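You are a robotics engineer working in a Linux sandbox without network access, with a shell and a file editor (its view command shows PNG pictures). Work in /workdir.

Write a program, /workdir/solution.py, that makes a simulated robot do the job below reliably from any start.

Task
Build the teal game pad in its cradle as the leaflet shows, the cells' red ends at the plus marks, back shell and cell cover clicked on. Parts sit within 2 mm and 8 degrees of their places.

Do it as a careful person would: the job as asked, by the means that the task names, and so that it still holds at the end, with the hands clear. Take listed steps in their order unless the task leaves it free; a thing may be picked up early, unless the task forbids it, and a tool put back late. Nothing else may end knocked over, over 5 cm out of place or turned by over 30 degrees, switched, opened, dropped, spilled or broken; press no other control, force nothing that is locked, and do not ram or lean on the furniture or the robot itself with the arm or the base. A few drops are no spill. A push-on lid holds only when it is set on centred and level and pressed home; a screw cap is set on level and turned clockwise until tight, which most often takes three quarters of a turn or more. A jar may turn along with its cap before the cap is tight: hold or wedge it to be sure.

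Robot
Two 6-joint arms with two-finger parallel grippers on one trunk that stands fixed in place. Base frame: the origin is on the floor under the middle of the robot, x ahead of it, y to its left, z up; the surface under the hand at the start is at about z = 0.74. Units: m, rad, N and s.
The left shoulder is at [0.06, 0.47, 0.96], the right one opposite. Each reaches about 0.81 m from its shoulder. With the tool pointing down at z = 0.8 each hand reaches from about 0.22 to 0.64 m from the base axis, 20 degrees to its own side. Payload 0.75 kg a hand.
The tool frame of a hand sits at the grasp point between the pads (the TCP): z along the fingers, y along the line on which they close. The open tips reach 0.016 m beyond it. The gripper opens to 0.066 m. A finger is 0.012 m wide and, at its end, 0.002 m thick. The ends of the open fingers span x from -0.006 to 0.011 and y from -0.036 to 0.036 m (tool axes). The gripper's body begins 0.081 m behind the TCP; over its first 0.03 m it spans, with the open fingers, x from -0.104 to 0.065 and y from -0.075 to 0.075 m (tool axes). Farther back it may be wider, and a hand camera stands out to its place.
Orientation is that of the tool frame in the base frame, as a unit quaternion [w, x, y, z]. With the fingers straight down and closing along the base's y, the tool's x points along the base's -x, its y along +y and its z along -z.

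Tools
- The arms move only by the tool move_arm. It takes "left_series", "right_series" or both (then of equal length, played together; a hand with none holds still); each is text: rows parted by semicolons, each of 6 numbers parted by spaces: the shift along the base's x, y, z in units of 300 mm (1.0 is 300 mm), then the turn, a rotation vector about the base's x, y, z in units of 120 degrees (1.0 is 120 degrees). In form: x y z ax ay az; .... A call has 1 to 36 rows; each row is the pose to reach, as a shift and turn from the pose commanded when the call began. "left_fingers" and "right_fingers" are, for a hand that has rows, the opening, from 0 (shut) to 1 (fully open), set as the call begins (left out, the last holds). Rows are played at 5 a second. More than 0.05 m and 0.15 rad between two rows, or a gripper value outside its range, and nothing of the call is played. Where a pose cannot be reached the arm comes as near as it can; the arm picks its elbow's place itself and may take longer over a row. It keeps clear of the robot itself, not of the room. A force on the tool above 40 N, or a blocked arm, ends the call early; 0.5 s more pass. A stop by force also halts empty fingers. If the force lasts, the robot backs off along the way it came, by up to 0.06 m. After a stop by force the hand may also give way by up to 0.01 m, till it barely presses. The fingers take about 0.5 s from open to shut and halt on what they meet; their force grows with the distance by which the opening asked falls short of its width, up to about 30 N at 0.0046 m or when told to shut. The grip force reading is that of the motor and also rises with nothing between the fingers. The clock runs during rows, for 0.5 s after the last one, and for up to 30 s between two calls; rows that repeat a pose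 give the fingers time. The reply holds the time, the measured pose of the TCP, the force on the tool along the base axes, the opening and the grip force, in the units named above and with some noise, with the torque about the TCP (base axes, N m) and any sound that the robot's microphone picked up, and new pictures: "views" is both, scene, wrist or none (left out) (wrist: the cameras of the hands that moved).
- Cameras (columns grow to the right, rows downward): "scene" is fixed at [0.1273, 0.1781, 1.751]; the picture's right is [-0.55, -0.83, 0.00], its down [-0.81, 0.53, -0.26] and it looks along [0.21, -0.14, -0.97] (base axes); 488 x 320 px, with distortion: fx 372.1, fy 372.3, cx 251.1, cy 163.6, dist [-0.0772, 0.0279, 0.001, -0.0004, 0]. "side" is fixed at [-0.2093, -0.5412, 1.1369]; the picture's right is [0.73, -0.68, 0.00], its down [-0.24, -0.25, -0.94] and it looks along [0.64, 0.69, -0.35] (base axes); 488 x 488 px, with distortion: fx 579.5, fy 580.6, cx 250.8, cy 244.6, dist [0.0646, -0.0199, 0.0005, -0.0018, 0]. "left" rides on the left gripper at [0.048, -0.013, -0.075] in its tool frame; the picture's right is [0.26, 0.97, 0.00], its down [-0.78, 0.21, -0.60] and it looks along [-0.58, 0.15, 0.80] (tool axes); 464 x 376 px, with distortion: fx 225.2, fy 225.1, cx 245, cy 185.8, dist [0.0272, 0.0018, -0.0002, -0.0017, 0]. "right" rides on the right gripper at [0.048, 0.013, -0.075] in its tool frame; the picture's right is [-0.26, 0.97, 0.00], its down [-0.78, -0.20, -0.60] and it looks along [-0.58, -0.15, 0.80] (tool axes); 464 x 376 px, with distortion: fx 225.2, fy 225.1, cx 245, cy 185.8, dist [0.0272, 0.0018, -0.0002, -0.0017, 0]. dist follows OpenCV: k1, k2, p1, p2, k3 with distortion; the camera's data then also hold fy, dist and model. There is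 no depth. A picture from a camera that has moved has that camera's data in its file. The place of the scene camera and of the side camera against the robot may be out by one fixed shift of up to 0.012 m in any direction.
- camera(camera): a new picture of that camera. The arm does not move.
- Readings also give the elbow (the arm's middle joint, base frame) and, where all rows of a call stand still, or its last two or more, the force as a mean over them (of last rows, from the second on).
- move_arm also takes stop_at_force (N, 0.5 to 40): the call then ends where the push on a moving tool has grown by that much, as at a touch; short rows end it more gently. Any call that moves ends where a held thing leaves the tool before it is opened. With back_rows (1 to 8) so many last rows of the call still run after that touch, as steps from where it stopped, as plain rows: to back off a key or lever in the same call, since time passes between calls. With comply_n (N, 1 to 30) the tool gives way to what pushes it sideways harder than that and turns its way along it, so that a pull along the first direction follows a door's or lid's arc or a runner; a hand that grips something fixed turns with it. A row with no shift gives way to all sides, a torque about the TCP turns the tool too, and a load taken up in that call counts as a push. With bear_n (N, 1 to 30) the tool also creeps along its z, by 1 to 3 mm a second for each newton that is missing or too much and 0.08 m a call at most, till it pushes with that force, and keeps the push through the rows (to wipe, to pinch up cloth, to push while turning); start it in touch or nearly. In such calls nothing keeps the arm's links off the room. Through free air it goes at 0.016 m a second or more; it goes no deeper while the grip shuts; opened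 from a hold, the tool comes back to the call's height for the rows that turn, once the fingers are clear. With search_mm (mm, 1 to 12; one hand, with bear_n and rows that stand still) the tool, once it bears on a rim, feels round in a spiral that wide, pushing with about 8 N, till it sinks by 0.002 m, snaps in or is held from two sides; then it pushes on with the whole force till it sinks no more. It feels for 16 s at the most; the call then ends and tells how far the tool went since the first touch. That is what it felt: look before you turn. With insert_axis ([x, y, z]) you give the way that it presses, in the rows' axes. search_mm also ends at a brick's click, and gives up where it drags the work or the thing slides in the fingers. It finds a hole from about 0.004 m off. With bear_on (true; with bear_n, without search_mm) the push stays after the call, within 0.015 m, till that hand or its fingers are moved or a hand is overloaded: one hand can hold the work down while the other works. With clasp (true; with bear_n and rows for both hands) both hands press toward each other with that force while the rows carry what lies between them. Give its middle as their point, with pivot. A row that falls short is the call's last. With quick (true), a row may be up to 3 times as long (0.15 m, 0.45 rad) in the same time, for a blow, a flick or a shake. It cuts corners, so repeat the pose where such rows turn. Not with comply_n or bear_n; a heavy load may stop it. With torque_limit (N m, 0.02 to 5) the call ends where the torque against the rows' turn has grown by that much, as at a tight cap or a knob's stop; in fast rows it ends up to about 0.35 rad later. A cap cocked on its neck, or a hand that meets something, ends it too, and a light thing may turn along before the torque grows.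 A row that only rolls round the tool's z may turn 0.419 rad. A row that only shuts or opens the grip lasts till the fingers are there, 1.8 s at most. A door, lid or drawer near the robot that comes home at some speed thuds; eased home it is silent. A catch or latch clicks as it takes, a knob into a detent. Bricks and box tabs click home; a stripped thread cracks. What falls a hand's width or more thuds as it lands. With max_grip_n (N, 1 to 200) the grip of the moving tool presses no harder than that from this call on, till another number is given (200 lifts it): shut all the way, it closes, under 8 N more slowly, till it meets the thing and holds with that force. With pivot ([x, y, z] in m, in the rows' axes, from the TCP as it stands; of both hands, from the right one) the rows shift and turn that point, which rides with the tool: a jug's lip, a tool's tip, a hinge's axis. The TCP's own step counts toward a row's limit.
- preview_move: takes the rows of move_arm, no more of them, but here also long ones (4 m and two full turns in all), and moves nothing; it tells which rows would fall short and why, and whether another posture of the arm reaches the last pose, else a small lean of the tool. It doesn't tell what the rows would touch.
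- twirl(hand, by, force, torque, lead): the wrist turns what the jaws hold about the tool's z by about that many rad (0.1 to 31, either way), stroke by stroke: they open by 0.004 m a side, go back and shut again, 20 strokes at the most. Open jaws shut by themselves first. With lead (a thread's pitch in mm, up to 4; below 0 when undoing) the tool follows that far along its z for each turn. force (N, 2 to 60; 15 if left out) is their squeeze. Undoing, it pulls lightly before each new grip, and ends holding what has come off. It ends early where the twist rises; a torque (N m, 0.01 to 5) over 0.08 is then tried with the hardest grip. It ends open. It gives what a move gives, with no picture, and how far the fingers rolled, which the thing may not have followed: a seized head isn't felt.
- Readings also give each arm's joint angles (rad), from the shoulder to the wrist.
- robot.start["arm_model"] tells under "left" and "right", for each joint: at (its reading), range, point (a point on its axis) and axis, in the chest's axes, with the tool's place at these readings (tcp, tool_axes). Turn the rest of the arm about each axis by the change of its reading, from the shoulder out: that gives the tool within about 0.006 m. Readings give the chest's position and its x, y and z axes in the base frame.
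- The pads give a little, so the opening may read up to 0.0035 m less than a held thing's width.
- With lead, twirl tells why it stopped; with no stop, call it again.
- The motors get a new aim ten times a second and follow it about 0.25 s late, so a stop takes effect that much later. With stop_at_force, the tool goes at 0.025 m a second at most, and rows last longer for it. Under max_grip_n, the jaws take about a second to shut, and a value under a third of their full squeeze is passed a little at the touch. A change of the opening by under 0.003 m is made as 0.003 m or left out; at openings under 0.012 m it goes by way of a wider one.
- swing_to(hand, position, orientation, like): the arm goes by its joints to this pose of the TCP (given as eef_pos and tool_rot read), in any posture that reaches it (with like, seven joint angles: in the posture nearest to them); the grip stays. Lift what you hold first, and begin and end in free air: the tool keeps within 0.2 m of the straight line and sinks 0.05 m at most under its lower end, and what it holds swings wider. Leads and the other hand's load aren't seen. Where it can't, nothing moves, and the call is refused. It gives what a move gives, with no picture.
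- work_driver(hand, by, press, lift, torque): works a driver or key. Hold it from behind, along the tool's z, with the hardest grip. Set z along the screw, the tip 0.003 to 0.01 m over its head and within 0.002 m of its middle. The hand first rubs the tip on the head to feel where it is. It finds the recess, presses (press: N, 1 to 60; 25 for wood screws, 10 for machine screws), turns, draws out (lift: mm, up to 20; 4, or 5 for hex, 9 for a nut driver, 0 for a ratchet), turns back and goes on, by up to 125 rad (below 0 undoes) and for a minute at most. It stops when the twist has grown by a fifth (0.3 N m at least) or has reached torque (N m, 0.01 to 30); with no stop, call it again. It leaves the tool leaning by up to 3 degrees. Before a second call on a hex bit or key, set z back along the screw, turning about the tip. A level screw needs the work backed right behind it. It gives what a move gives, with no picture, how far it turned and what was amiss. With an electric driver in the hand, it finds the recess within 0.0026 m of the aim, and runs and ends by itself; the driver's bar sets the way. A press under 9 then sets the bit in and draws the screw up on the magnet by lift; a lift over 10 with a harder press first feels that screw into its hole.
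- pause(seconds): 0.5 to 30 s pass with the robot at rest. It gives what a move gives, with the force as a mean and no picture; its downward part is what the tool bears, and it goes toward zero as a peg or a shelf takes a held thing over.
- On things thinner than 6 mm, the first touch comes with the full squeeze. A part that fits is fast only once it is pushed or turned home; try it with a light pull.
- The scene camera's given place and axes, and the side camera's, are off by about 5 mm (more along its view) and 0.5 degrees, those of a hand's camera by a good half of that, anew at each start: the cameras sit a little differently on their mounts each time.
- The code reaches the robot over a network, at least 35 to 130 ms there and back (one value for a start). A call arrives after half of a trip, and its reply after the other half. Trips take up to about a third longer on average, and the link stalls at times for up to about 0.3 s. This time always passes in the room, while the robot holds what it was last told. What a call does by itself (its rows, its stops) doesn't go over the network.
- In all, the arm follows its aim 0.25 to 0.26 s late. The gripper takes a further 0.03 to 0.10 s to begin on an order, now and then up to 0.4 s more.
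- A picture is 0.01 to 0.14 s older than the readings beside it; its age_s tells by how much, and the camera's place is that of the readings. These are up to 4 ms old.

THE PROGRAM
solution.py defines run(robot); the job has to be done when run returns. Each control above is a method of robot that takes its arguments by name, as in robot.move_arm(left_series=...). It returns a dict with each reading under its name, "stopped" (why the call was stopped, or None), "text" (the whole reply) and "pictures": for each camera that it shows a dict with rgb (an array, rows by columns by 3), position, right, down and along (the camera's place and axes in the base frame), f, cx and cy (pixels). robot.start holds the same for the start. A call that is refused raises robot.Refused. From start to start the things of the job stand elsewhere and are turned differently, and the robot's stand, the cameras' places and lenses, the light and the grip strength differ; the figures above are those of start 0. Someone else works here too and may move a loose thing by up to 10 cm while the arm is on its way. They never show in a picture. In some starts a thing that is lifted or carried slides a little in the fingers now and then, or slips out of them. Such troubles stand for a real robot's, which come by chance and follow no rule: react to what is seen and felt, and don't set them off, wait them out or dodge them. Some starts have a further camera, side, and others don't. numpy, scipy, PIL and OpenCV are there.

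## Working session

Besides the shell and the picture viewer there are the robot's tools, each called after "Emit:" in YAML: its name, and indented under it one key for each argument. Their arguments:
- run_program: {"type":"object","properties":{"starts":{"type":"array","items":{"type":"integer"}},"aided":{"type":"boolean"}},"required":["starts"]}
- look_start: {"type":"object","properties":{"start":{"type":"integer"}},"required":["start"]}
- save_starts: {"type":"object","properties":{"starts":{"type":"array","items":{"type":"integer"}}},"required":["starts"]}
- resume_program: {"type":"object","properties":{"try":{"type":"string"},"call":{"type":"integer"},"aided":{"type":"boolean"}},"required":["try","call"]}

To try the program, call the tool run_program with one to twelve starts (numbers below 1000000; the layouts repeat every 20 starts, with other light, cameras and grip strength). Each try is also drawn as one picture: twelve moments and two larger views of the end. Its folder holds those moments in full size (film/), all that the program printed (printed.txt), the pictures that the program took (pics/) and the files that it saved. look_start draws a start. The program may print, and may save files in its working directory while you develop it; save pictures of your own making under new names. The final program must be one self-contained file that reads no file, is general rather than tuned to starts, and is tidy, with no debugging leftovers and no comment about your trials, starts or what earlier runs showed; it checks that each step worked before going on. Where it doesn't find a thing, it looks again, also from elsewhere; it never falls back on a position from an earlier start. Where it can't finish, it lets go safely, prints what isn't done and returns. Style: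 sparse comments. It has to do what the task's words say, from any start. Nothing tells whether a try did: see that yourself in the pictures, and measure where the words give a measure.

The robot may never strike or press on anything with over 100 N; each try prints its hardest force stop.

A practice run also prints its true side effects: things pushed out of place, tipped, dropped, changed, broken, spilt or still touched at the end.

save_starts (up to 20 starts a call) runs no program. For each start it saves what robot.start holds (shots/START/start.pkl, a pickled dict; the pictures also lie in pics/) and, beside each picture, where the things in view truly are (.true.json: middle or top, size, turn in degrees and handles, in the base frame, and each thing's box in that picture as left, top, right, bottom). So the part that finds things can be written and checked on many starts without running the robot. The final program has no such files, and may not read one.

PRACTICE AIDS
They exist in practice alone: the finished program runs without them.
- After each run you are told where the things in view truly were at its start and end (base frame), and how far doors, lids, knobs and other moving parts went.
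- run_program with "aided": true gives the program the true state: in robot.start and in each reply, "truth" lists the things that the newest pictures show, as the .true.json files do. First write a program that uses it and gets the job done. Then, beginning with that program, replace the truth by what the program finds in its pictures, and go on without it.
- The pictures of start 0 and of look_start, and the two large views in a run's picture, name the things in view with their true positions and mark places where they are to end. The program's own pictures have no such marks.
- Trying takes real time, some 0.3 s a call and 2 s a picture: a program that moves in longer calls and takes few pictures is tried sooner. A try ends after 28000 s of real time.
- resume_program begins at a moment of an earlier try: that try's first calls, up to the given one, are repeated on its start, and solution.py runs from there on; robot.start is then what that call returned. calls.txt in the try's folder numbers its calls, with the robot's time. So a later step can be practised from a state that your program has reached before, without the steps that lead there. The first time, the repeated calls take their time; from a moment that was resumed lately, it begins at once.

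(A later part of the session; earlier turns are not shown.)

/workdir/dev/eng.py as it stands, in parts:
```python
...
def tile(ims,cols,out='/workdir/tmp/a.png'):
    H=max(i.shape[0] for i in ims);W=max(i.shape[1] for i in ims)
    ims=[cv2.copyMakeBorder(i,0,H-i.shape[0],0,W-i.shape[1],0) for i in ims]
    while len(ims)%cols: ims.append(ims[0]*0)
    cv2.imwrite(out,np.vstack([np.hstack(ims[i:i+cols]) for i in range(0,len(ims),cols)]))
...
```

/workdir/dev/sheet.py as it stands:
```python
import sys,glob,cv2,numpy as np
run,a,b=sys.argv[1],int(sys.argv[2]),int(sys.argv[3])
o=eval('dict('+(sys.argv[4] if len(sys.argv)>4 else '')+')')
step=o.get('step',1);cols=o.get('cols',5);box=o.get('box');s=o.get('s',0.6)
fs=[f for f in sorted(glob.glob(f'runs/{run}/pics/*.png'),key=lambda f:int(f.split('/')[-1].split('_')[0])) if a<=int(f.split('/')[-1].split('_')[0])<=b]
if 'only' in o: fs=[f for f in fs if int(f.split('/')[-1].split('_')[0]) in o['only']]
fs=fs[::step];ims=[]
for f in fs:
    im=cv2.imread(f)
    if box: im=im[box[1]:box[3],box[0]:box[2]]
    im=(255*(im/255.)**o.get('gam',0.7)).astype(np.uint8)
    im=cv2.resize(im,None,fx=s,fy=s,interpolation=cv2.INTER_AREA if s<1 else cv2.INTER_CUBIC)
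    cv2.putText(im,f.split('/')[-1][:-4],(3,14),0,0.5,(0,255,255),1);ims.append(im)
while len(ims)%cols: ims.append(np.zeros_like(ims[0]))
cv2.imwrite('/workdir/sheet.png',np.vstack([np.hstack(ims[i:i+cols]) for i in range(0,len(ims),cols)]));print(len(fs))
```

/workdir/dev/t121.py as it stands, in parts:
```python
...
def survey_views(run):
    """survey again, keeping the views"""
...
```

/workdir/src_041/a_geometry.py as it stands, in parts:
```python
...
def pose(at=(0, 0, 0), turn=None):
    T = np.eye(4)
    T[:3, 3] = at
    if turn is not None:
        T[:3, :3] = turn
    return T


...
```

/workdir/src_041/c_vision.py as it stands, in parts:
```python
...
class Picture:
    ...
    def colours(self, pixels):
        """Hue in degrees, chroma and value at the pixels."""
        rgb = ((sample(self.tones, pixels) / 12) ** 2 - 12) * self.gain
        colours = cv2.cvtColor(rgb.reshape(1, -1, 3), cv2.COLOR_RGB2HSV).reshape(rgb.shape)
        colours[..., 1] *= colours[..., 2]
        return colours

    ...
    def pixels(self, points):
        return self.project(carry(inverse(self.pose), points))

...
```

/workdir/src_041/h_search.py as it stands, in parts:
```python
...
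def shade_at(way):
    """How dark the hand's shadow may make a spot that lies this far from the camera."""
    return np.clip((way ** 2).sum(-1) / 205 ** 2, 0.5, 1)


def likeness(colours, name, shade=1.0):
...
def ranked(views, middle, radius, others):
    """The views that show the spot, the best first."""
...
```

View /workdir/sheet.png

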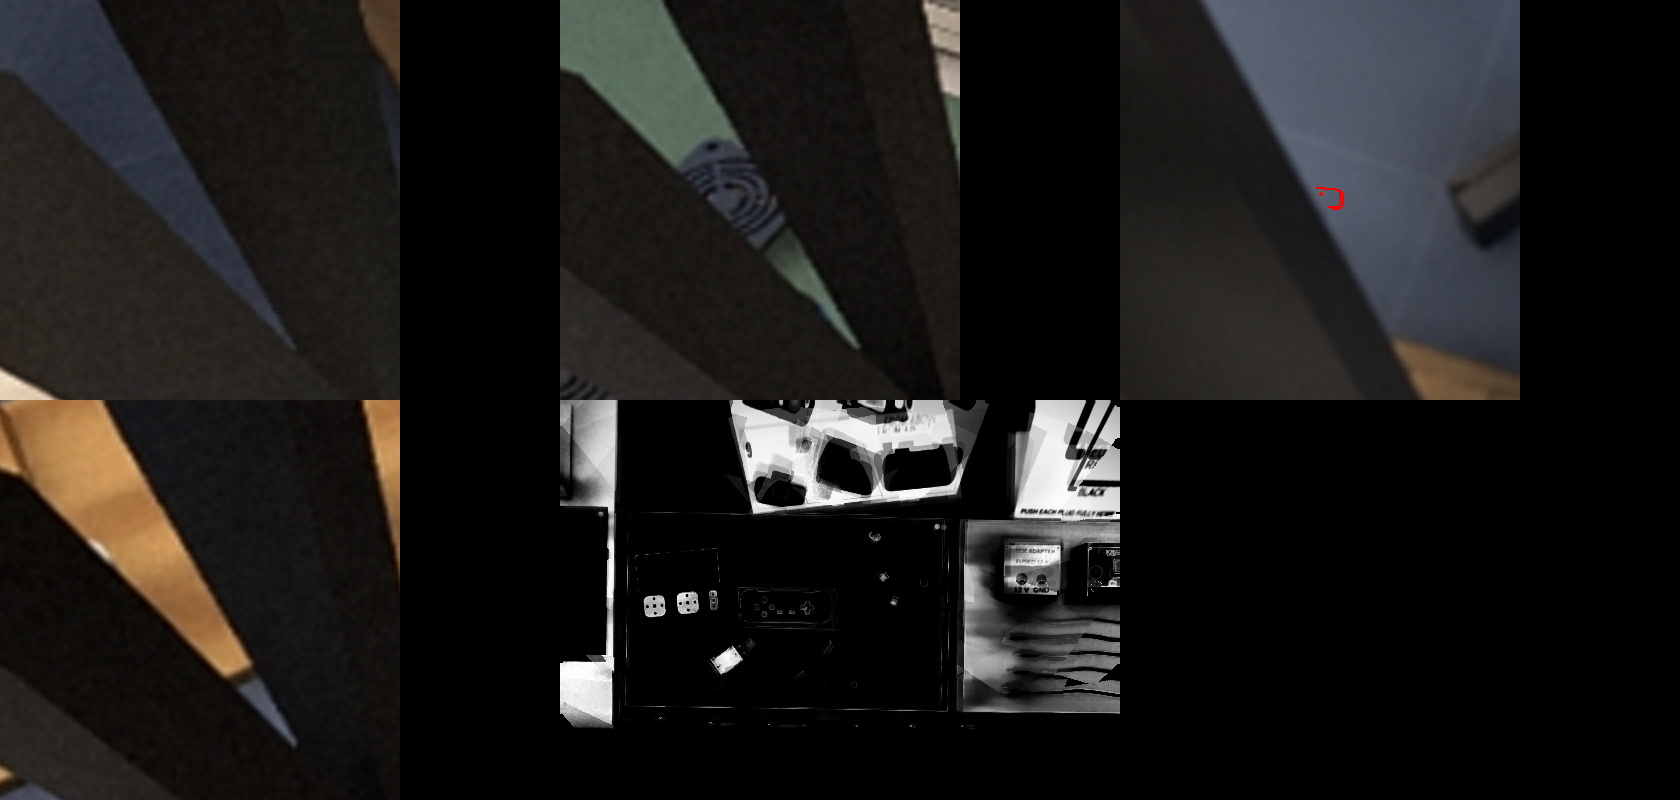

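```bash
cd /workdir; cat > dev/t122.py <<'E'
__name__='x'
exec(open('/workdir/dev/t121.py').read())
job,views=survey_views('042_start97')
for name,P in (('narrow',[(448.5+d,232+d*0.1+e,758) for d in (-6,6,-17,17) for e in (-4,4)]),('square',[(443.5+d,283.5+e,758) for d in (-10,10) for e in (-10,10)]),('white',[(578+d,-88+e,754.5) for d in (-1,1) for e in (-1,1)])):
    P=np.array(P,float)
    for v in ranked(views,P.mean(0),19,[])[:6]:
        c=v.colours(v.pixels(P));print(name,v.arm.side,np.median(c,0),v.gain,round(np.linalg.norm(v.pose[:3,3]-P[0])),likeness(c,'pad',shade_at(v.pose[:3,3]-P[0])).mean().round(2))
ims=[]
for v in ranked(views,np.array([448.5,232,758]),19,[])[:4]:
    ims.append(v.rgb[:,:,::-1].copy())
for v in ranked(views,np.array([578,-88,754]),10,[])[:2]:
    ims.append(v.rgb[:,:,::-1].copy())
tile(ims,3,'/workdir/sheet.png')
E
python dev/t122.py 2>&1 | cut -c1-220; sed -n 1,75p src/c_vision.py
```

```text
next /workdir/runs/042_start97/pics/069_right.png
narrow left [192.21   4.02  84.36] [0.74 0.8  0.85] 178 0.35
narrow left [143.81  10.82 183.46] [0.68 0.74 0.77] 261 0.21
narrow right [ 73.86   8.28 187.91] [0.74 0.78 0.8 ] 257 0.93
narrow left [ 47.75  11.41 175.69] [0.77 0.81 0.84] 276 0.87
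narrow left [113.62   7.49 175.26] [0.69 0.74 0.77] 323 0.39
narrow left [ 97.55   7.92 183.72] [0.73 0.78 0.81] 306 0.45
square left [ 85.25   5.58 159.44] [0.68 0.74 0.77] 250 0.88
square left [ 93.46   5.93 178.24] [0.69 0.74 0.77] 310 0.74
square left [ 79.91   9.4  187.61] [0.73 0.78 0.81] 280 0.89
square right [ 90.57   7.44 193.48] [0.74 0.78 0.8 ] 293 0.72
square left [126.25   5.98 173.23] [0.66 0.71 0.75] 192 0.54
square right [ 81.05   6.22 182.33] [0.71 0.73 0.75] 349 0.91
white left [184.33   5.21 124.8 ] [0.66 0.72 0.76] 193 0.17
white right [213.75  21.58 248.98] [0.89 0.93 0.98] 255 0.0
white right [ 57.26   7.24 188.79] [0.76 0.79 0.82] 304 1.0
white right [142.26   4.17 201.64] [0.81 0.84 0.87] 273 0.48
white left [190.07   3.1   94.88] [0.64 0.69 0.73] 310 0.03
white right [209.03  14.76 171.89] [0.68 0.71 0.74] 410 0.0


# ---------------------------------------------------------------- pictures

class Picture:
    """One picture of a hand camera, with the camera's pose in the base frame."""

    def __init__(self, shot):
        self.rgb = np.ascontiguousarray(shot['rgb'])
        self.size = np.array(self.rgb.shape[1::-1])
        self.focal = np.array([shot['f'], shot.get('fy', shot['f'])], float)
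        self.centre = np.array([shot['cx'], shot['cy']], float)
        self.dist = np.array(shot.get('dist', np.zeros(5)), float)
        u, _, vt = np.linalg.svd(np.array([shot['right'], shot['down'], shot['along']]).T)
        self.read = pose(np.array(shot['position']) * 1000, u @ vt)
        self.pose = self.read.copy()
        self.tones = 12 * np.sqrt(self.smooth + 12)
        self.masked = np.zeros(self.rgb.shape[:2], np.uint8)
        self.gain = np.ones(3, np.float32)

    @property
    def smooth(self):
        return cv2.GaussianBlur(self.rgb.astype(np.float32), (0, 0), 0.7)

    def colours(self, pixels):
        """Hue in degrees, chroma and value at the pixels."""
        rgb = ((sample(self.tones, pixels) / 12) ** 2 - 12) * self.gain
        colours = cv2.cvtColor(rgb.reshape(1, -1, 3), cv2.COLOR_RGB2HSV).reshape(rgb.shape)
        colours[..., 1] *= colours[..., 2]
        return colours

    @cached_property
    def edge_maps(self):
        """For eight directions, how clear an edge across that direction lies near each pixel."""
        gx, gy = (cv2.Sobel(self.tones, cv2.CV_32F, *order) / 8 for order in ((1, 0), (0, 1)))
        slopes = [np.linalg.norm(gx * np.cos(a) + gy * np.sin(a), axis=2) for a in np.arange(8) * np.pi / 8]
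        pure = [np.maximum(slopes[k] - slopes[k - 4], 0).astype(np.float32) for k in range(8)]
        return np.array([cv2.dilate(255 * m / (m + 4), np.ones((3, 3))) for m in pure], np.uint8)

    def project(self, points):
        """Pixels of points given in the camera's frame."""
        k1, k2, p1, p2 = self.dist[:4]
        x, y = (np.clip(points[..., k] / np.maximum(points[..., 2], 1), -3, 3) for k in (0, 1))
        r = x * x + y * y
        gain = 1 + r * (k1 + r * k2)
        return np.stack([x * gain + 2 * p1 * x * y + p2 * (r + 2 * x * x),
                         y * gain + 2 * p2 * x * y + p1 * (r + 2 * y * y)], -1) * self.focal + self.centre

    def pixels(self, points):
        return self.project(carry(inverse(self.pose), points))

    def framed(self, pixels, margin=3):
        return ((pixels >= margin) & (pixels < self.size - margin - 1)).all(-1)

    def clear(self, pixels, margin=3):
        """Which pixels lie in the picture and beside the fingers."""
        at = np.clip(pixels + 0.5, 0, self.size - 1).astype(int)
        return self.framed(pixels, margin) & (self.masked[at[..., 1], at[..., 0]] == 0)


def sample(image, pixels):
    flat = pixels.reshape(-1, pixels.shape[-2], 2).astype(np.float32)
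    values = cv2.remap(image, flat, None, cv2.INTER_LINEAR, borderMode=cv2.BORDER_REPLICATE)
    return values.reshape(pixels.shape[:-1] + image.shape[2:])


def visible_edges(picture, shape, T, others=()):
    """Indices of the shape's edge points that the picture shows; poses are in the camera's frame."""
    k = shape.facing(inverse(T)[:3, 3])
    k = k[picture.clear(picture.project(carry(T, shape.points[k])))]
    for other, U in others:
        back = inverse(U)
        k = k[~other.hides(carry(back @ T, shape.points[k] + 0.45 * shape.free[k]), back[:3, 3])]
    return k
```

View /workdir/sheet.png

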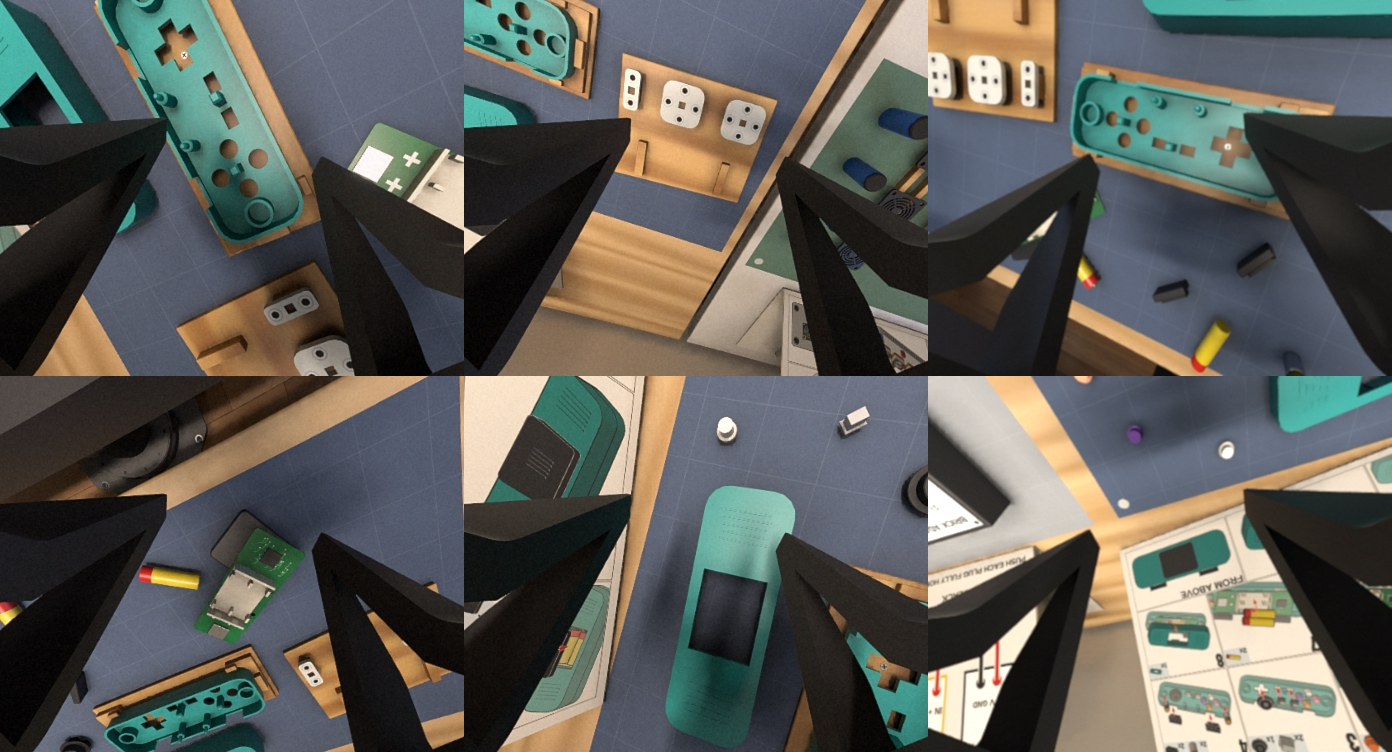

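```bash
cd /workdir; ls runs/042_start98/pics | grep png | sort -n | tail -75 | tr '\n' ' '; python dev/sheet.py 042_start98 495 545 "cols=7,s=0.5"
```

```text
463_left.png 464_left.png 466_left.png 467_left.png 468_left.png 469_left.png 470_left.png 471_left.png 472_left.png 473_left.png 476_left.png 478_left.png 479_left.png 481_right.png 483_left.png 484_left.png 485_left.png 486_left.png 487_left.png 488_left.png 489_left.png 490_left.png 491_left.png 493_left.png 494_left.png 499_left.png 501_right.png 503_right.png 504_right.png 505_right.png 507_right.png 508_right.png 512_right.png 515_right.png 516_right.png 517_right.png 518_right.png 519_right.png 520_right.png 521_right.png 522_right.png 523_right.png 524_right.png 525_right.png 526_right.png 528_left.png 530_left.png 531_left.png 532_left.png 533_left.png 534_left.png 535_left.png 536_left.png 537_left.png 538_left.png 539_left.png 540_left.png 541_left.png 542_left.png 543_left.png 544_left.png 545_left.png 546_left.png 547_left.png 549_left.png 550_left.png 551_left.png 552_left.png 553_left.png 554_left.png 555_left.png 556_left.png 557_left.png 558_left.png 559_left.png 37
```

View /workdir/sheet.png

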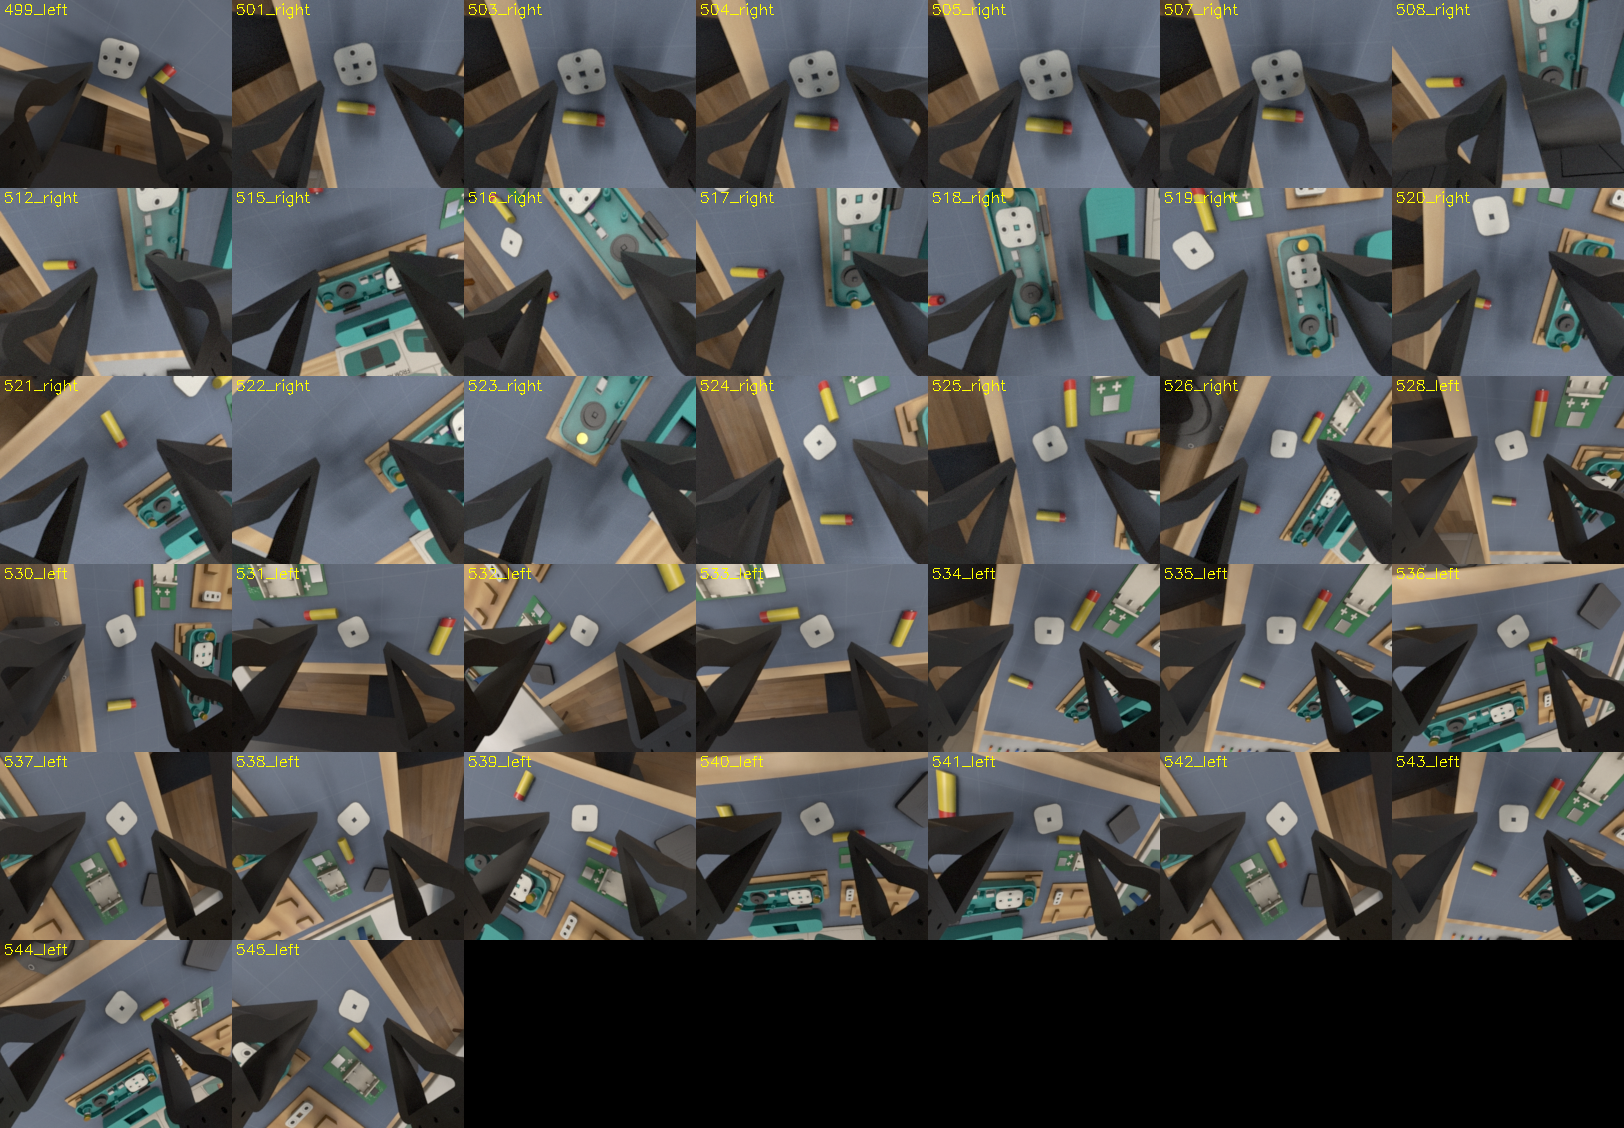

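```bash
cd /workdir; for r in runs/0{21,22,24,27,28,29,30,37,40,42}_start*; do grep -H "left the" $r/printed.txt | sed 's/printed.txt//; s/; the commanded.*//; s/the held thing left the tool//' ; done | cut -c1-140; cat src/d_fingers.py; cat src/b_arm.py
```

```text
runs/028_start66/:back shell: the right arm stopped: stopped in row 12 (right hand): 
runs/029_start72/:back shell: the right arm stopped: stopped in row 5 (right hand): 
runs/029_start75/:back shell: the left arm stopped: stopped in row 7 (left hand): 
runs/030_start79/:square pad: the right arm stopped: stopped in row 20 (right hand): 
runs/037_start86/:orange key: the right arm stopped: stopped in row 33 (right hand): 
runs/040_start90/:purple key: the right arm stopped: stopped in row 5 (right hand): 
runs/040_start90/:square pad: the left arm stopped: stopped in row 9 (left hand): 
runs/040_start92/:square pad: the right arm stopped: stopped in row 36 (right hand): 
runs/040_start95/:square pad: the left arm stopped: stopped in row 23 (left hand): 
runs/042_start602/:orange key: the right arm stopped: stopped in row 17 (right hand): 
runs/042_start98/:square pad: the right arm stopped: stopped in row 8 (right hand): 


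# ---------------------------------------------------------------- fingers

TIP = np.array([3.9, 0.0, 16.5])


def finger_section(z):
    """The corners of the +y finger's cross section at this z of the tool, with the fingers shut."""
    back = TIP[2] - z
    return np.array([(x, y, z) for x in (8.8 + 0.199 * back, -1 - 0.365 * back) for y in (0.102 * back - 0.12, 1.92 + 0.442 * back)])


FINGER_PIECES = [np.vstack([finger_section(16.5), finger_section(-40)]),
                 np.array([(x, y, z) for x, z in ((20, -39), (25.5, -45), (25, -53), (19.5, -60), (19.5, -76), (-30, -68),
                                                  (-21.6, -40)) for y in (1.7 - 0.102 * z, 27.5 - 0.15 * (z + 39))])]


def finger_skin():
    rows = []
    for z in (16.5, 15, 13, 11, 8, 5, 1, -4, -10, -18, -28, -40):
        near_in, near_out, far_in, far_out = finger_section(z)
        rows += [np.linspace(near_in, far_in, 5), np.linspace(near_out, far_out, 5)]
    return np.vstack(rows)


def box_skin(low, high):
    return np.array(list(itertools.product(*(np.linspace(a, b, int((b - a) / 25) + 2) for a, b in zip(low, high)))))


FINGER_SKIN = finger_skin()
BODY = np.vstack([box_skin((-35, -75, -111), (35, 75, -81)), box_skin((-104, -30, -130), (-60, 30, -85)),
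                  box_skin((35, -35, -111), (68, 35, -78)), box_skin((-35, -40, -200), (35, 40, -200))[::2]])


def on_fingers(points, gap):
    """Points of the +y finger, on both fingers at this opening."""
    return np.stack([(points + Y * gap / 2) * (1, side, 1) for side in (1, -1)])


def mask_fingers(picture, mount, gap):
    picture.masked[:] = 0
    for piece in FINGER_PIECES:
        for corners in on_fingers(piece, gap):
            points = carry(inverse(mount), (corners[:, None] + corners).reshape(-1, 3) / 2)
            points[:, 2] = np.maximum(points[:, 2], 0.5 * np.linalg.norm(points[:, :2], axis=1))
            hull = cv2.convexHull(np.round(picture.project(points) * 8).astype(np.int32))
            cv2.fillConvexPoly(picture.masked, hull, 1, shift=3)
    picture.masked = cv2.dilate(picture.masked, cv2.getStructuringElement(cv2.MORPH_ELLIPSE, (5, 5)))


def finger_outline():
    """Points on the edges of the open fingers that the camera sees against the room, their directions, and points inside."""
    near_in, near_out, far_in, _ = finger_section(TIP[2])
    base = finger_section(-38)
    lines = [(near_out, base[1], 16), (near_in, far_in, 8), (far_in, base[2], 18)]
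    points = np.vstack([np.linspace(a, b, n + 3)[2:-1] for a, b, n in lines])
    ahead = points + np.vstack([np.tile(unit(b - a), (n, 1)) for a, b, n in lines])
    inner = np.tile(finger_section(0).mean(0), (len(points), 1))
    points, ahead, inner = (on_fingers(p, FULL_GAP).reshape(-1, 3) for p in (points, ahead, inner))
    return points, ahead - points, inner


def fit_outline(camera, image, mean, T):
    """Moves the hand's pose T in the camera's frame till the fingers' outline lies on the image's: (support, pose)."""
    points, tangents, inner = finger_outline()
    prior = doubt(3, 3, 0.35, 0.35) * 0.1
    for spread in (14, 9, 6, 4, 2.5, 1.5, 1.5, 1.5):
        P, uv, normals = edge_frames(camera, T, points, tangents)
        normals *= np.sign(((uv - camera.project(carry(T, inner))) * normals).sum(1))[:, None]
        t = np.arange(-2.5 * spread - 2, 2.5 * spread + 2.1, 0.5)
        profile = sample(image, uv[:, None] + normals[:, None] * t[:, None])
        rise = profile[:, 2:] - profile[:, :-2]
        worth = rise * np.exp(-0.5 * (t[1:-1] / spread / 1.5) ** 2) / (profile[:, :-2] + 20) ** (spread > 2)
        best = np.clip(worth.argmax(1), 1, len(t) - 4)
        a, b, c = (rise[np.arange(len(uv)), best + k] for k in (-1, 0, 1))
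        offset = t[best + 1] + np.clip(0.25 * (a - c) / np.minimum(a - 2 * b + c, -1e-6), -0.5, 0.5)
        J, step = pixel_motion(camera, T, P, normals), np.zeros(6)
        for _ in range(4):
            w = (b > 2) * camera.framed(uv) / (1 + ((offset - J @ step) / (0.5 * spread)) ** 2)
            step = np.linalg.solve(J.T @ (J * w[:, None]) + prior, J.T @ (w * offset) + prior @ difference(mean, T))
        T = nudged(T, step)
    return w.mean(), T


def measure_mount(pictures, nominal):
    """The camera's pose on the hand, from the outline that the open fingers keep through all the pictures."""
    image = np.percentile([p.smooth.mean(2) for p in pictures], 65, axis=0).astype(np.float32)
    fits = [fit_outline(pictures[0], image, inverse(nominal), inverse(shifted(nominal, np.array(shift))))
            for shift in itertools.product((0, -2.5, 2.5), (0, -2.5, 2.5), (0, -5, 5))]
    support, T = max(fits, key=lambda item: item[0])
    trace('mount', support, difference(inverse(T), nominal) * [1, 1, 1, 57, 57, 57], np.sort([f[0] for f in fits])[::-4])  # dev
    return inverse(T)


# ---------------------------------------------------------------- arms

UPPER_ARM, ELBOW_BEND, FOREARM, HAND = np.hypot(300, 60), np.arctan2(60, 300), 300.0, 199.8
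LOWEST = np.array([-3.0, -1.5, 0.42, -2.9, 0.2, -3.05])
HIGHEST = np.array([3.0, 1.21, 2.9, 2.9, 2.15, 3.05])
STIFFNESS = np.array([165, 280, 450, 50, 160, 15]) * 1000.0
FULL_GAP = 66.0
SAFE_HEIGHT = 803.0
DRIFT_STEP = np.repeat([3, 0.015], 3)
DOWN = np.diag([-1.0, 1.0, -1.0])


class Setback(Exception):
    """Something went otherwise than planned; the step is tried anew."""


def about(axis, angles):
    return Rotation.from_rotvec(np.multiply.outer(np.ravel(angles), axis)).as_matrix().reshape(np.shape(angles) + (3, 3))


def aimed(at, yaw=0.0, lean=0.0):
    """A tool pose with the fingers down, leaning away from the camera's side, turned about the vertical."""
    return pose(at, spin(Z * np.radians(yaw)) @ spin(-Y * np.radians(lean)) @ DOWN)


class Arm:
    """One arm: its kinematics with their calibration, and moves that allow for sag and friction."""

    def __init__(self, robot, side):
        self.robot, self.side = robot, side
        self.sign = -1 if side == 'left' else 1
        self.shoulder = np.array([60.0, -470.0 * self.sign, 960.0])
        along = unit([-0.577, -0.1528 * self.sign, 0.8024])
        right = unit(np.cross(along, Z))
        self.nominal_mount = pose((48.2, 12.7 * self.sign, -74.7), np.c_[right, np.cross(along, right), along])
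        self.mount = self.nominal_mount.copy()
        self.errors = np.zeros(6)
        self.encoder_bias = np.zeros(6)
        self.drift_doubt = 1.0
        self.home = aimed((270, -330 * self.sign, 960))
        self.mat = np.array([500.0, 0.0])
        self.opening = FULL_GAP
        self.load = self.hold = None
        self.snaps = 0
        self.note(robot.start)
        self.lose_aim()

    def forward(self, q):
        q = np.moveaxis(np.asarray(q, float), -1, 0)
        base = about(Z, self.sign * q[0])
        forearm = base @ about(Y, q[1] + q[2])
        R = forearm @ about(Z, self.sign * q[3]) @ about(Y, q[4]) @ about(Z, self.sign * q[5])
        T = np.zeros(R.shape[:-2] + (4, 4))
        T[..., :3, :3], T[..., 3, 3] = R, 1
        T[..., :3, 3] = self.shoulder + base @ about(Y, q[1]) @ (60, 0, 300) + FOREARM * forearm[..., 2] + HAND * R[..., 2]
        return T

    def backward(self, T):
        wrist = T[..., :3, 3] - HAND * T[..., :3, 2] - self.shoulder
        yaw = np.arctan2(wrist[..., 1], wrist[..., 0])
        cosine = ((wrist ** 2).sum(-1) - UPPER_ARM ** 2 - FOREARM ** 2) / (2 * UPPER_ARM * FOREARM)
        elbow = np.arccos(np.clip(cosine, -1, 1))
        upper = (np.arctan2(np.hypot(wrist[..., 0], wrist[..., 1]), wrist[..., 2])
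                 - np.arctan2(FOREARM * np.sin(elbow), UPPER_ARM + FOREARM * np.cos(elbow)))
        M = np.swapaxes(about(Z, yaw) @ about(Y, upper + elbow), -1, -2) @ T[..., :3, :3]
        return np.stack([self.sign * yaw, upper - ELBOW_BEND, elbow + ELBOW_BEND,
                         self.sign * np.arctan2(M[..., 1, 2], M[..., 0, 2]), np.arccos(np.clip(M[..., 2, 2], -1, 1)),
                         self.sign * np.arctan2(M[..., 2, 1], -M[..., 2, 0])], -1)

    def tool_at(self, q):
        return self.forward(q + self.errors)

    def joints_for(self, T):
        return self.backward(T) - self.errors

    @property
    def tool(self):
        return self.tool_at(self.q)

    @staticmethod
    def play(q):
        """How far the joints sag behind their aim, and the half width of their friction bands."""
        forearm = np.sin(q[1] + q[2])
        lever = 0.6 * np.sin(q[1] + ELBOW_BEND) + 0.3 * forearm
        return (np.array([0, 7.2 + 26.7 * lever, 10.4 * forearm - 3.7, 0, 1, 0]) / 1000,
                np.array([2.5, 10 + 14.5 * lever, 5.8, 2.5, 2.9, 2.5]) / 1000)

    def note(self, reply):
        self.reply = reply
        self.snaps += 'snap' in str(reply.get('heard'))
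        self.gap = 1000 * reply[self.side + '_finger_gap']
        self.force = np.array(reply[self.side + '_force'])
        encoders = np.delete(reply[self.side + '_joint angles'], 2)
        shot = (reply.get('pictures') or {}).get(self.side)
        self.picture = Picture(shot) if shot else None
        if shot:
            self.q = self.backward(self.picture.read @ inverse(self.nominal_mount))
            self.encoder_bias += 0.3 * (self.q - encoders - self.encoder_bias)
            self.picture.q, self.picture.gap, self.picture.arm = self.q, self.gap, self
            self.picture.pose = self.tool @ self.mount
            mask_fingers(self.picture, self.mount, self.gap)
        else:
            self.q = encoders + self.encoder_bias
        return self.picture

    def swing(self, q):
        """Goes by the joints; this also makes the commanded pose known."""
        T = self.forward(q)
        turn = Rotation.from_matrix(T[:3, :3]).as_quat(scalar_first=True)
        self.note(self.robot.swing_to(hand=self.side, position=list(T[:3, 3] / 1000), orientation=list(turn),
                                      like=list(np.insert(q, 2, 0))))
        self.aim, self.astray, self.drift_doubt = np.array(q), False, 1.0

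    def lose_aim(self):
        self.aim, self.astray = self.q - self.play(self.q)[0], True

    def bounded(self, q):
        """Keeps the shoulder off its stop; the tool tilts a little so that its tips stay in place."""
        if q[1] > HIGHEST[1]:
            tip, q, others = carry(self.forward(q), TIP), np.r_[q[0], HIGHEST[1], q[2:]], [0, 2, 4]
            for _ in range(3):
                q[others] += np.clip(np.linalg.solve(self.jacobian(q, TIP)[:3, others], tip - carry(self.forward(q), TIP)), -0.1, 0.1)
        return q

    def leads(self, path):
        """The aims that bring the joints along the path."""
        sag, band = self.play(self.q)
        lead, before, aims = np.clip(self.aim + sag - self.q, -band, band), self.q, []
        for q in path:
            sag, band = self.play(q)
            lead = np.clip(lead + 10 * (q - before), -band, band)
            aims.append(q - sag + lead)
            before = q
        return aims

    def play_rows(self, aims, opening=None, look=False, **options):
        """Plays joint aims as rows, with more rows between those that lie too far apart."""
        rows, before = [], self.aim
        for aim in map(self.bounded, aims):
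            for n in itertools.count(1):
                steps = before + np.outer(np.arange(n + 1) / n, aim - before)
                poses = self.forward(steps)
                if all((np.linalg.norm(difference(B, A).reshape(2, 3), axis=1) < (48, 0.147)).all()
                       for A, B in zip(poses, poses[1:])):
                    break
            rows += zip(steps[1:], poses[1:])
            before = aim
        if opening is not None:
            self.opening = float(np.clip(opening, 0, FULL_GAP))
            options[self.side + '_fingers'] = self.opening / FULL_GAP
        while rows:
            batch, rows = rows[:36], rows[36:]
            start = self.forward(self.aim)
            scale = np.repeat([300, np.radians(120)], 3)
            options[self.side + '_series'] = ';'.join(
                ' '.join(f'{x:.7f}' for x in difference(T, start) / scale) for _, T in batch)
            self.note(self.robot.move_arm(views='wrist' if look and not rows else 'none', **options))
            self.aim = batch[-1][0]
            if self.reply['stopped'] or any('out of reach' in key for key in self.reply):
                trace('stopped', self.reply['stopped'], [v for k, v in self.reply.items() if 'of reach' in k])  # dev
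                self.lose_aim()
                raise Setback(f"the {self.side} arm stopped: {self.reply['stopped'] or 'out of reach'}")

    def follow(self, path, rest=1, free=True, **options):
        """Moves along a path of joint angles; in free air it learns from where the arm ends up."""
        path = [self.bounded(q) for q in path]
        aims, before = self.leads(path), self.tool
        self.play_rows(aims + aims[-1:] * rest, **options)
        record(self, path, free)  # dev
        self.drift_doubt += 0.03 + (0.03 * np.linalg.norm(difference(self.tool, before) * np.repeat([1, 200], 3))) ** 2
        if free:
            gain = min(self.drift_doubt / (self.drift_doubt + 0.25), 0.8)
            change = np.clip(gain * difference(self.forward(self.q), self.forward(path[-1])), -DRIFT_STEP, DRIFT_STEP)
            self.drift_doubt = 0.25 * gain
            self.aim = self.aim + np.linalg.solve(self.jacobian(self.aim), change)

    def stay(self, rows=1, **options):
        self.play_rows([self.aim] * rows, **options)

    def relax(self, **options):
        """Takes the push off without moving: the aim goes into the joints' friction bands.

        The shoulder's aim goes to the lower edge, lest the tool rise and take the shell along."""
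        sag, band = self.play(self.q)
        lead = np.clip(self.aim + sag - self.q, -0.3 * band, 0.3 * band)
        lead[1] = band[1]
        self.play_rows([self.q - sag + lead] * 2, **options)

    def jacobian(self, q, point=(0, 0, 0)):
        here = self.forward(q) @ pose(point)
        return np.array([difference(T @ pose(point), here) for T in self.forward(q + 1e-5 * np.eye(6))]).T * 1e5

    def push(self, newtons, **options):
        """Presses straight down with the fingertips, harder and harder, till something snaps."""
        rest, snaps, start = self.aim, self.snaps, self.tool @ pose(TIP)
        by_force = self.jacobian(self.q, TIP)[:3].T / STIFFNESS[:, None]
        outward, correction = unit((start[:3, 3] - self.shoulder) * (1, 1, 0)), 0.0
        for force in np.arange(7, newtons + 1, 4):
            aim = rest + by_force @ (correction * outward - force * Z)
            self.play_rows([*np.linspace(self.aim, aim, 5)[1:], aim, aim])
            trace('   push', force, correction, difference(self.tool @ pose(TIP), start)[:3] @ np.c_[outward, np.cross(Z, outward), Z], self.force @ np.c_[outward, np.cross(Z, outward), Z])  # dev
            correction += 0.3 * np.sign(self.force @ outward) * max(abs(self.force @ outward) - 4, 0)
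            if self.snaps > snaps:
                break
        self.relax(**options)

    def line(self, T, step=12.0, start=None):
        """Joints along a straight way to T."""
        start = self.tool if start is None else start
        way = difference(T, start)
        n = int(max(np.linalg.norm(way[:3]) / step, np.linalg.norm(way[3:]) / 0.1)) + 1
        return list(self.joints_for(np.array([nudged(start, way * (k + 1) / n) for k in range(n)])))

    def creep(self, tools):
        """Joints along a short way on which the wrist spares shoulder and elbow from turning back, which upsets the height."""
        path, weights = [self.q], np.array([1, 1, 0.5, 10, 10, 10])
        for T in tools:
            q = path[-1]
            way = difference(T @ pose(TIP), self.tool_at(q) @ pose(TIP))
            bounds = (-1, 0, min(0.6 - q[2], -1e-6), -1, -1, -1), (1, 1, 0, 1, 1, 1)
            path.append(q + lsq_linear(weights[:, None] * self.jacobian(q + self.errors, TIP), weights * way, bounds, 'bvls').x)
        return path[1:]

    def arc(self, q, start):
        """Joints along the way to q in joint space."""
        way = difference(self.tool_at(q), self.tool_at(start))
        n = int(max(np.linalg.norm(way[:3]) / 36, abs(q - start).max() / 0.125, np.linalg.norm(way[3:]) / 0.125)) + 1
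        return [start + (q - start) * (k + 1) / n for k in range(n)]

    def go(self, T, step=6.0, **options):
        self.follow(self.line(T, step), **options)

    def headroom(self, T):
        """How far the hand and its load would be above the safe height."""
        points = [BODY, on_fingers(finger_section(TIP[2]), FULL_GAP).reshape(-1, 3)]
        if self.load:
            points.append(carry(self.hold, self.load.kind.shape.corners))
        return carry(T, np.vstack(points))[:, 2].min() - SAFE_HEIGHT

    def travel(self, T, **options):
        """Up, across and down to T."""
        if self.astray:
            self.astray = False
            with contextlib.suppress(Setback):
                self.travel(self.home)
            self.astray = True
            self.swing(self.joints_for(self.home))
        up, over = (lifted(U, max(0, -self.headroom(U))) for U in (self.tool, T))
        path = self.line(up, 15)
        for q in self.arc(self.joints_for(over), path[-1]):
            U = self.tool_at(q)
            q[1] += min(0, self.headroom(U)) / np.linalg.norm(U[:2, 3] - self.shoulder[:2])
            path.append(q)
        self.follow(path + self.line(T, 12, over), **options)

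    def holds(self, width):
        return width - 4.5 < self.gap < width + 1.5
```

```bash
cd /workdir; diff src_037/e_parts.py src/e_parts.py; diff src_037/b_arm.py src/b_arm.py; python dev/sheet.py 042_start98 464 508 "cols=6,s=1.2,box=(130,70,370,260),gam=0.8"
```

```text
57c57
<             if depth > 1.32 * faces[0][3] and all(angle(S[:3, :3] @ down, -R[2, :3]) > 9 for R in found for S in self.symmetries):
---
>             if depth > min(1.32 * faces[0][3], -8) and all(angle(S[:3, :3] @ down, -R[2, :3]) > 9 for R in found for S in self.symmetries):
182c182
<     def relax(self):
---
>     def relax(self, **options):
189c189
<         self.play_rows([self.q - sag + lead] * 2)
---
>         self.play_rows([self.q - sag + lead] * 2, **options)
207c207
<         self.play_rows(np.linspace(self.aim, rest, 4)[1:], **options)
---
>         self.relax(**options)
31
```

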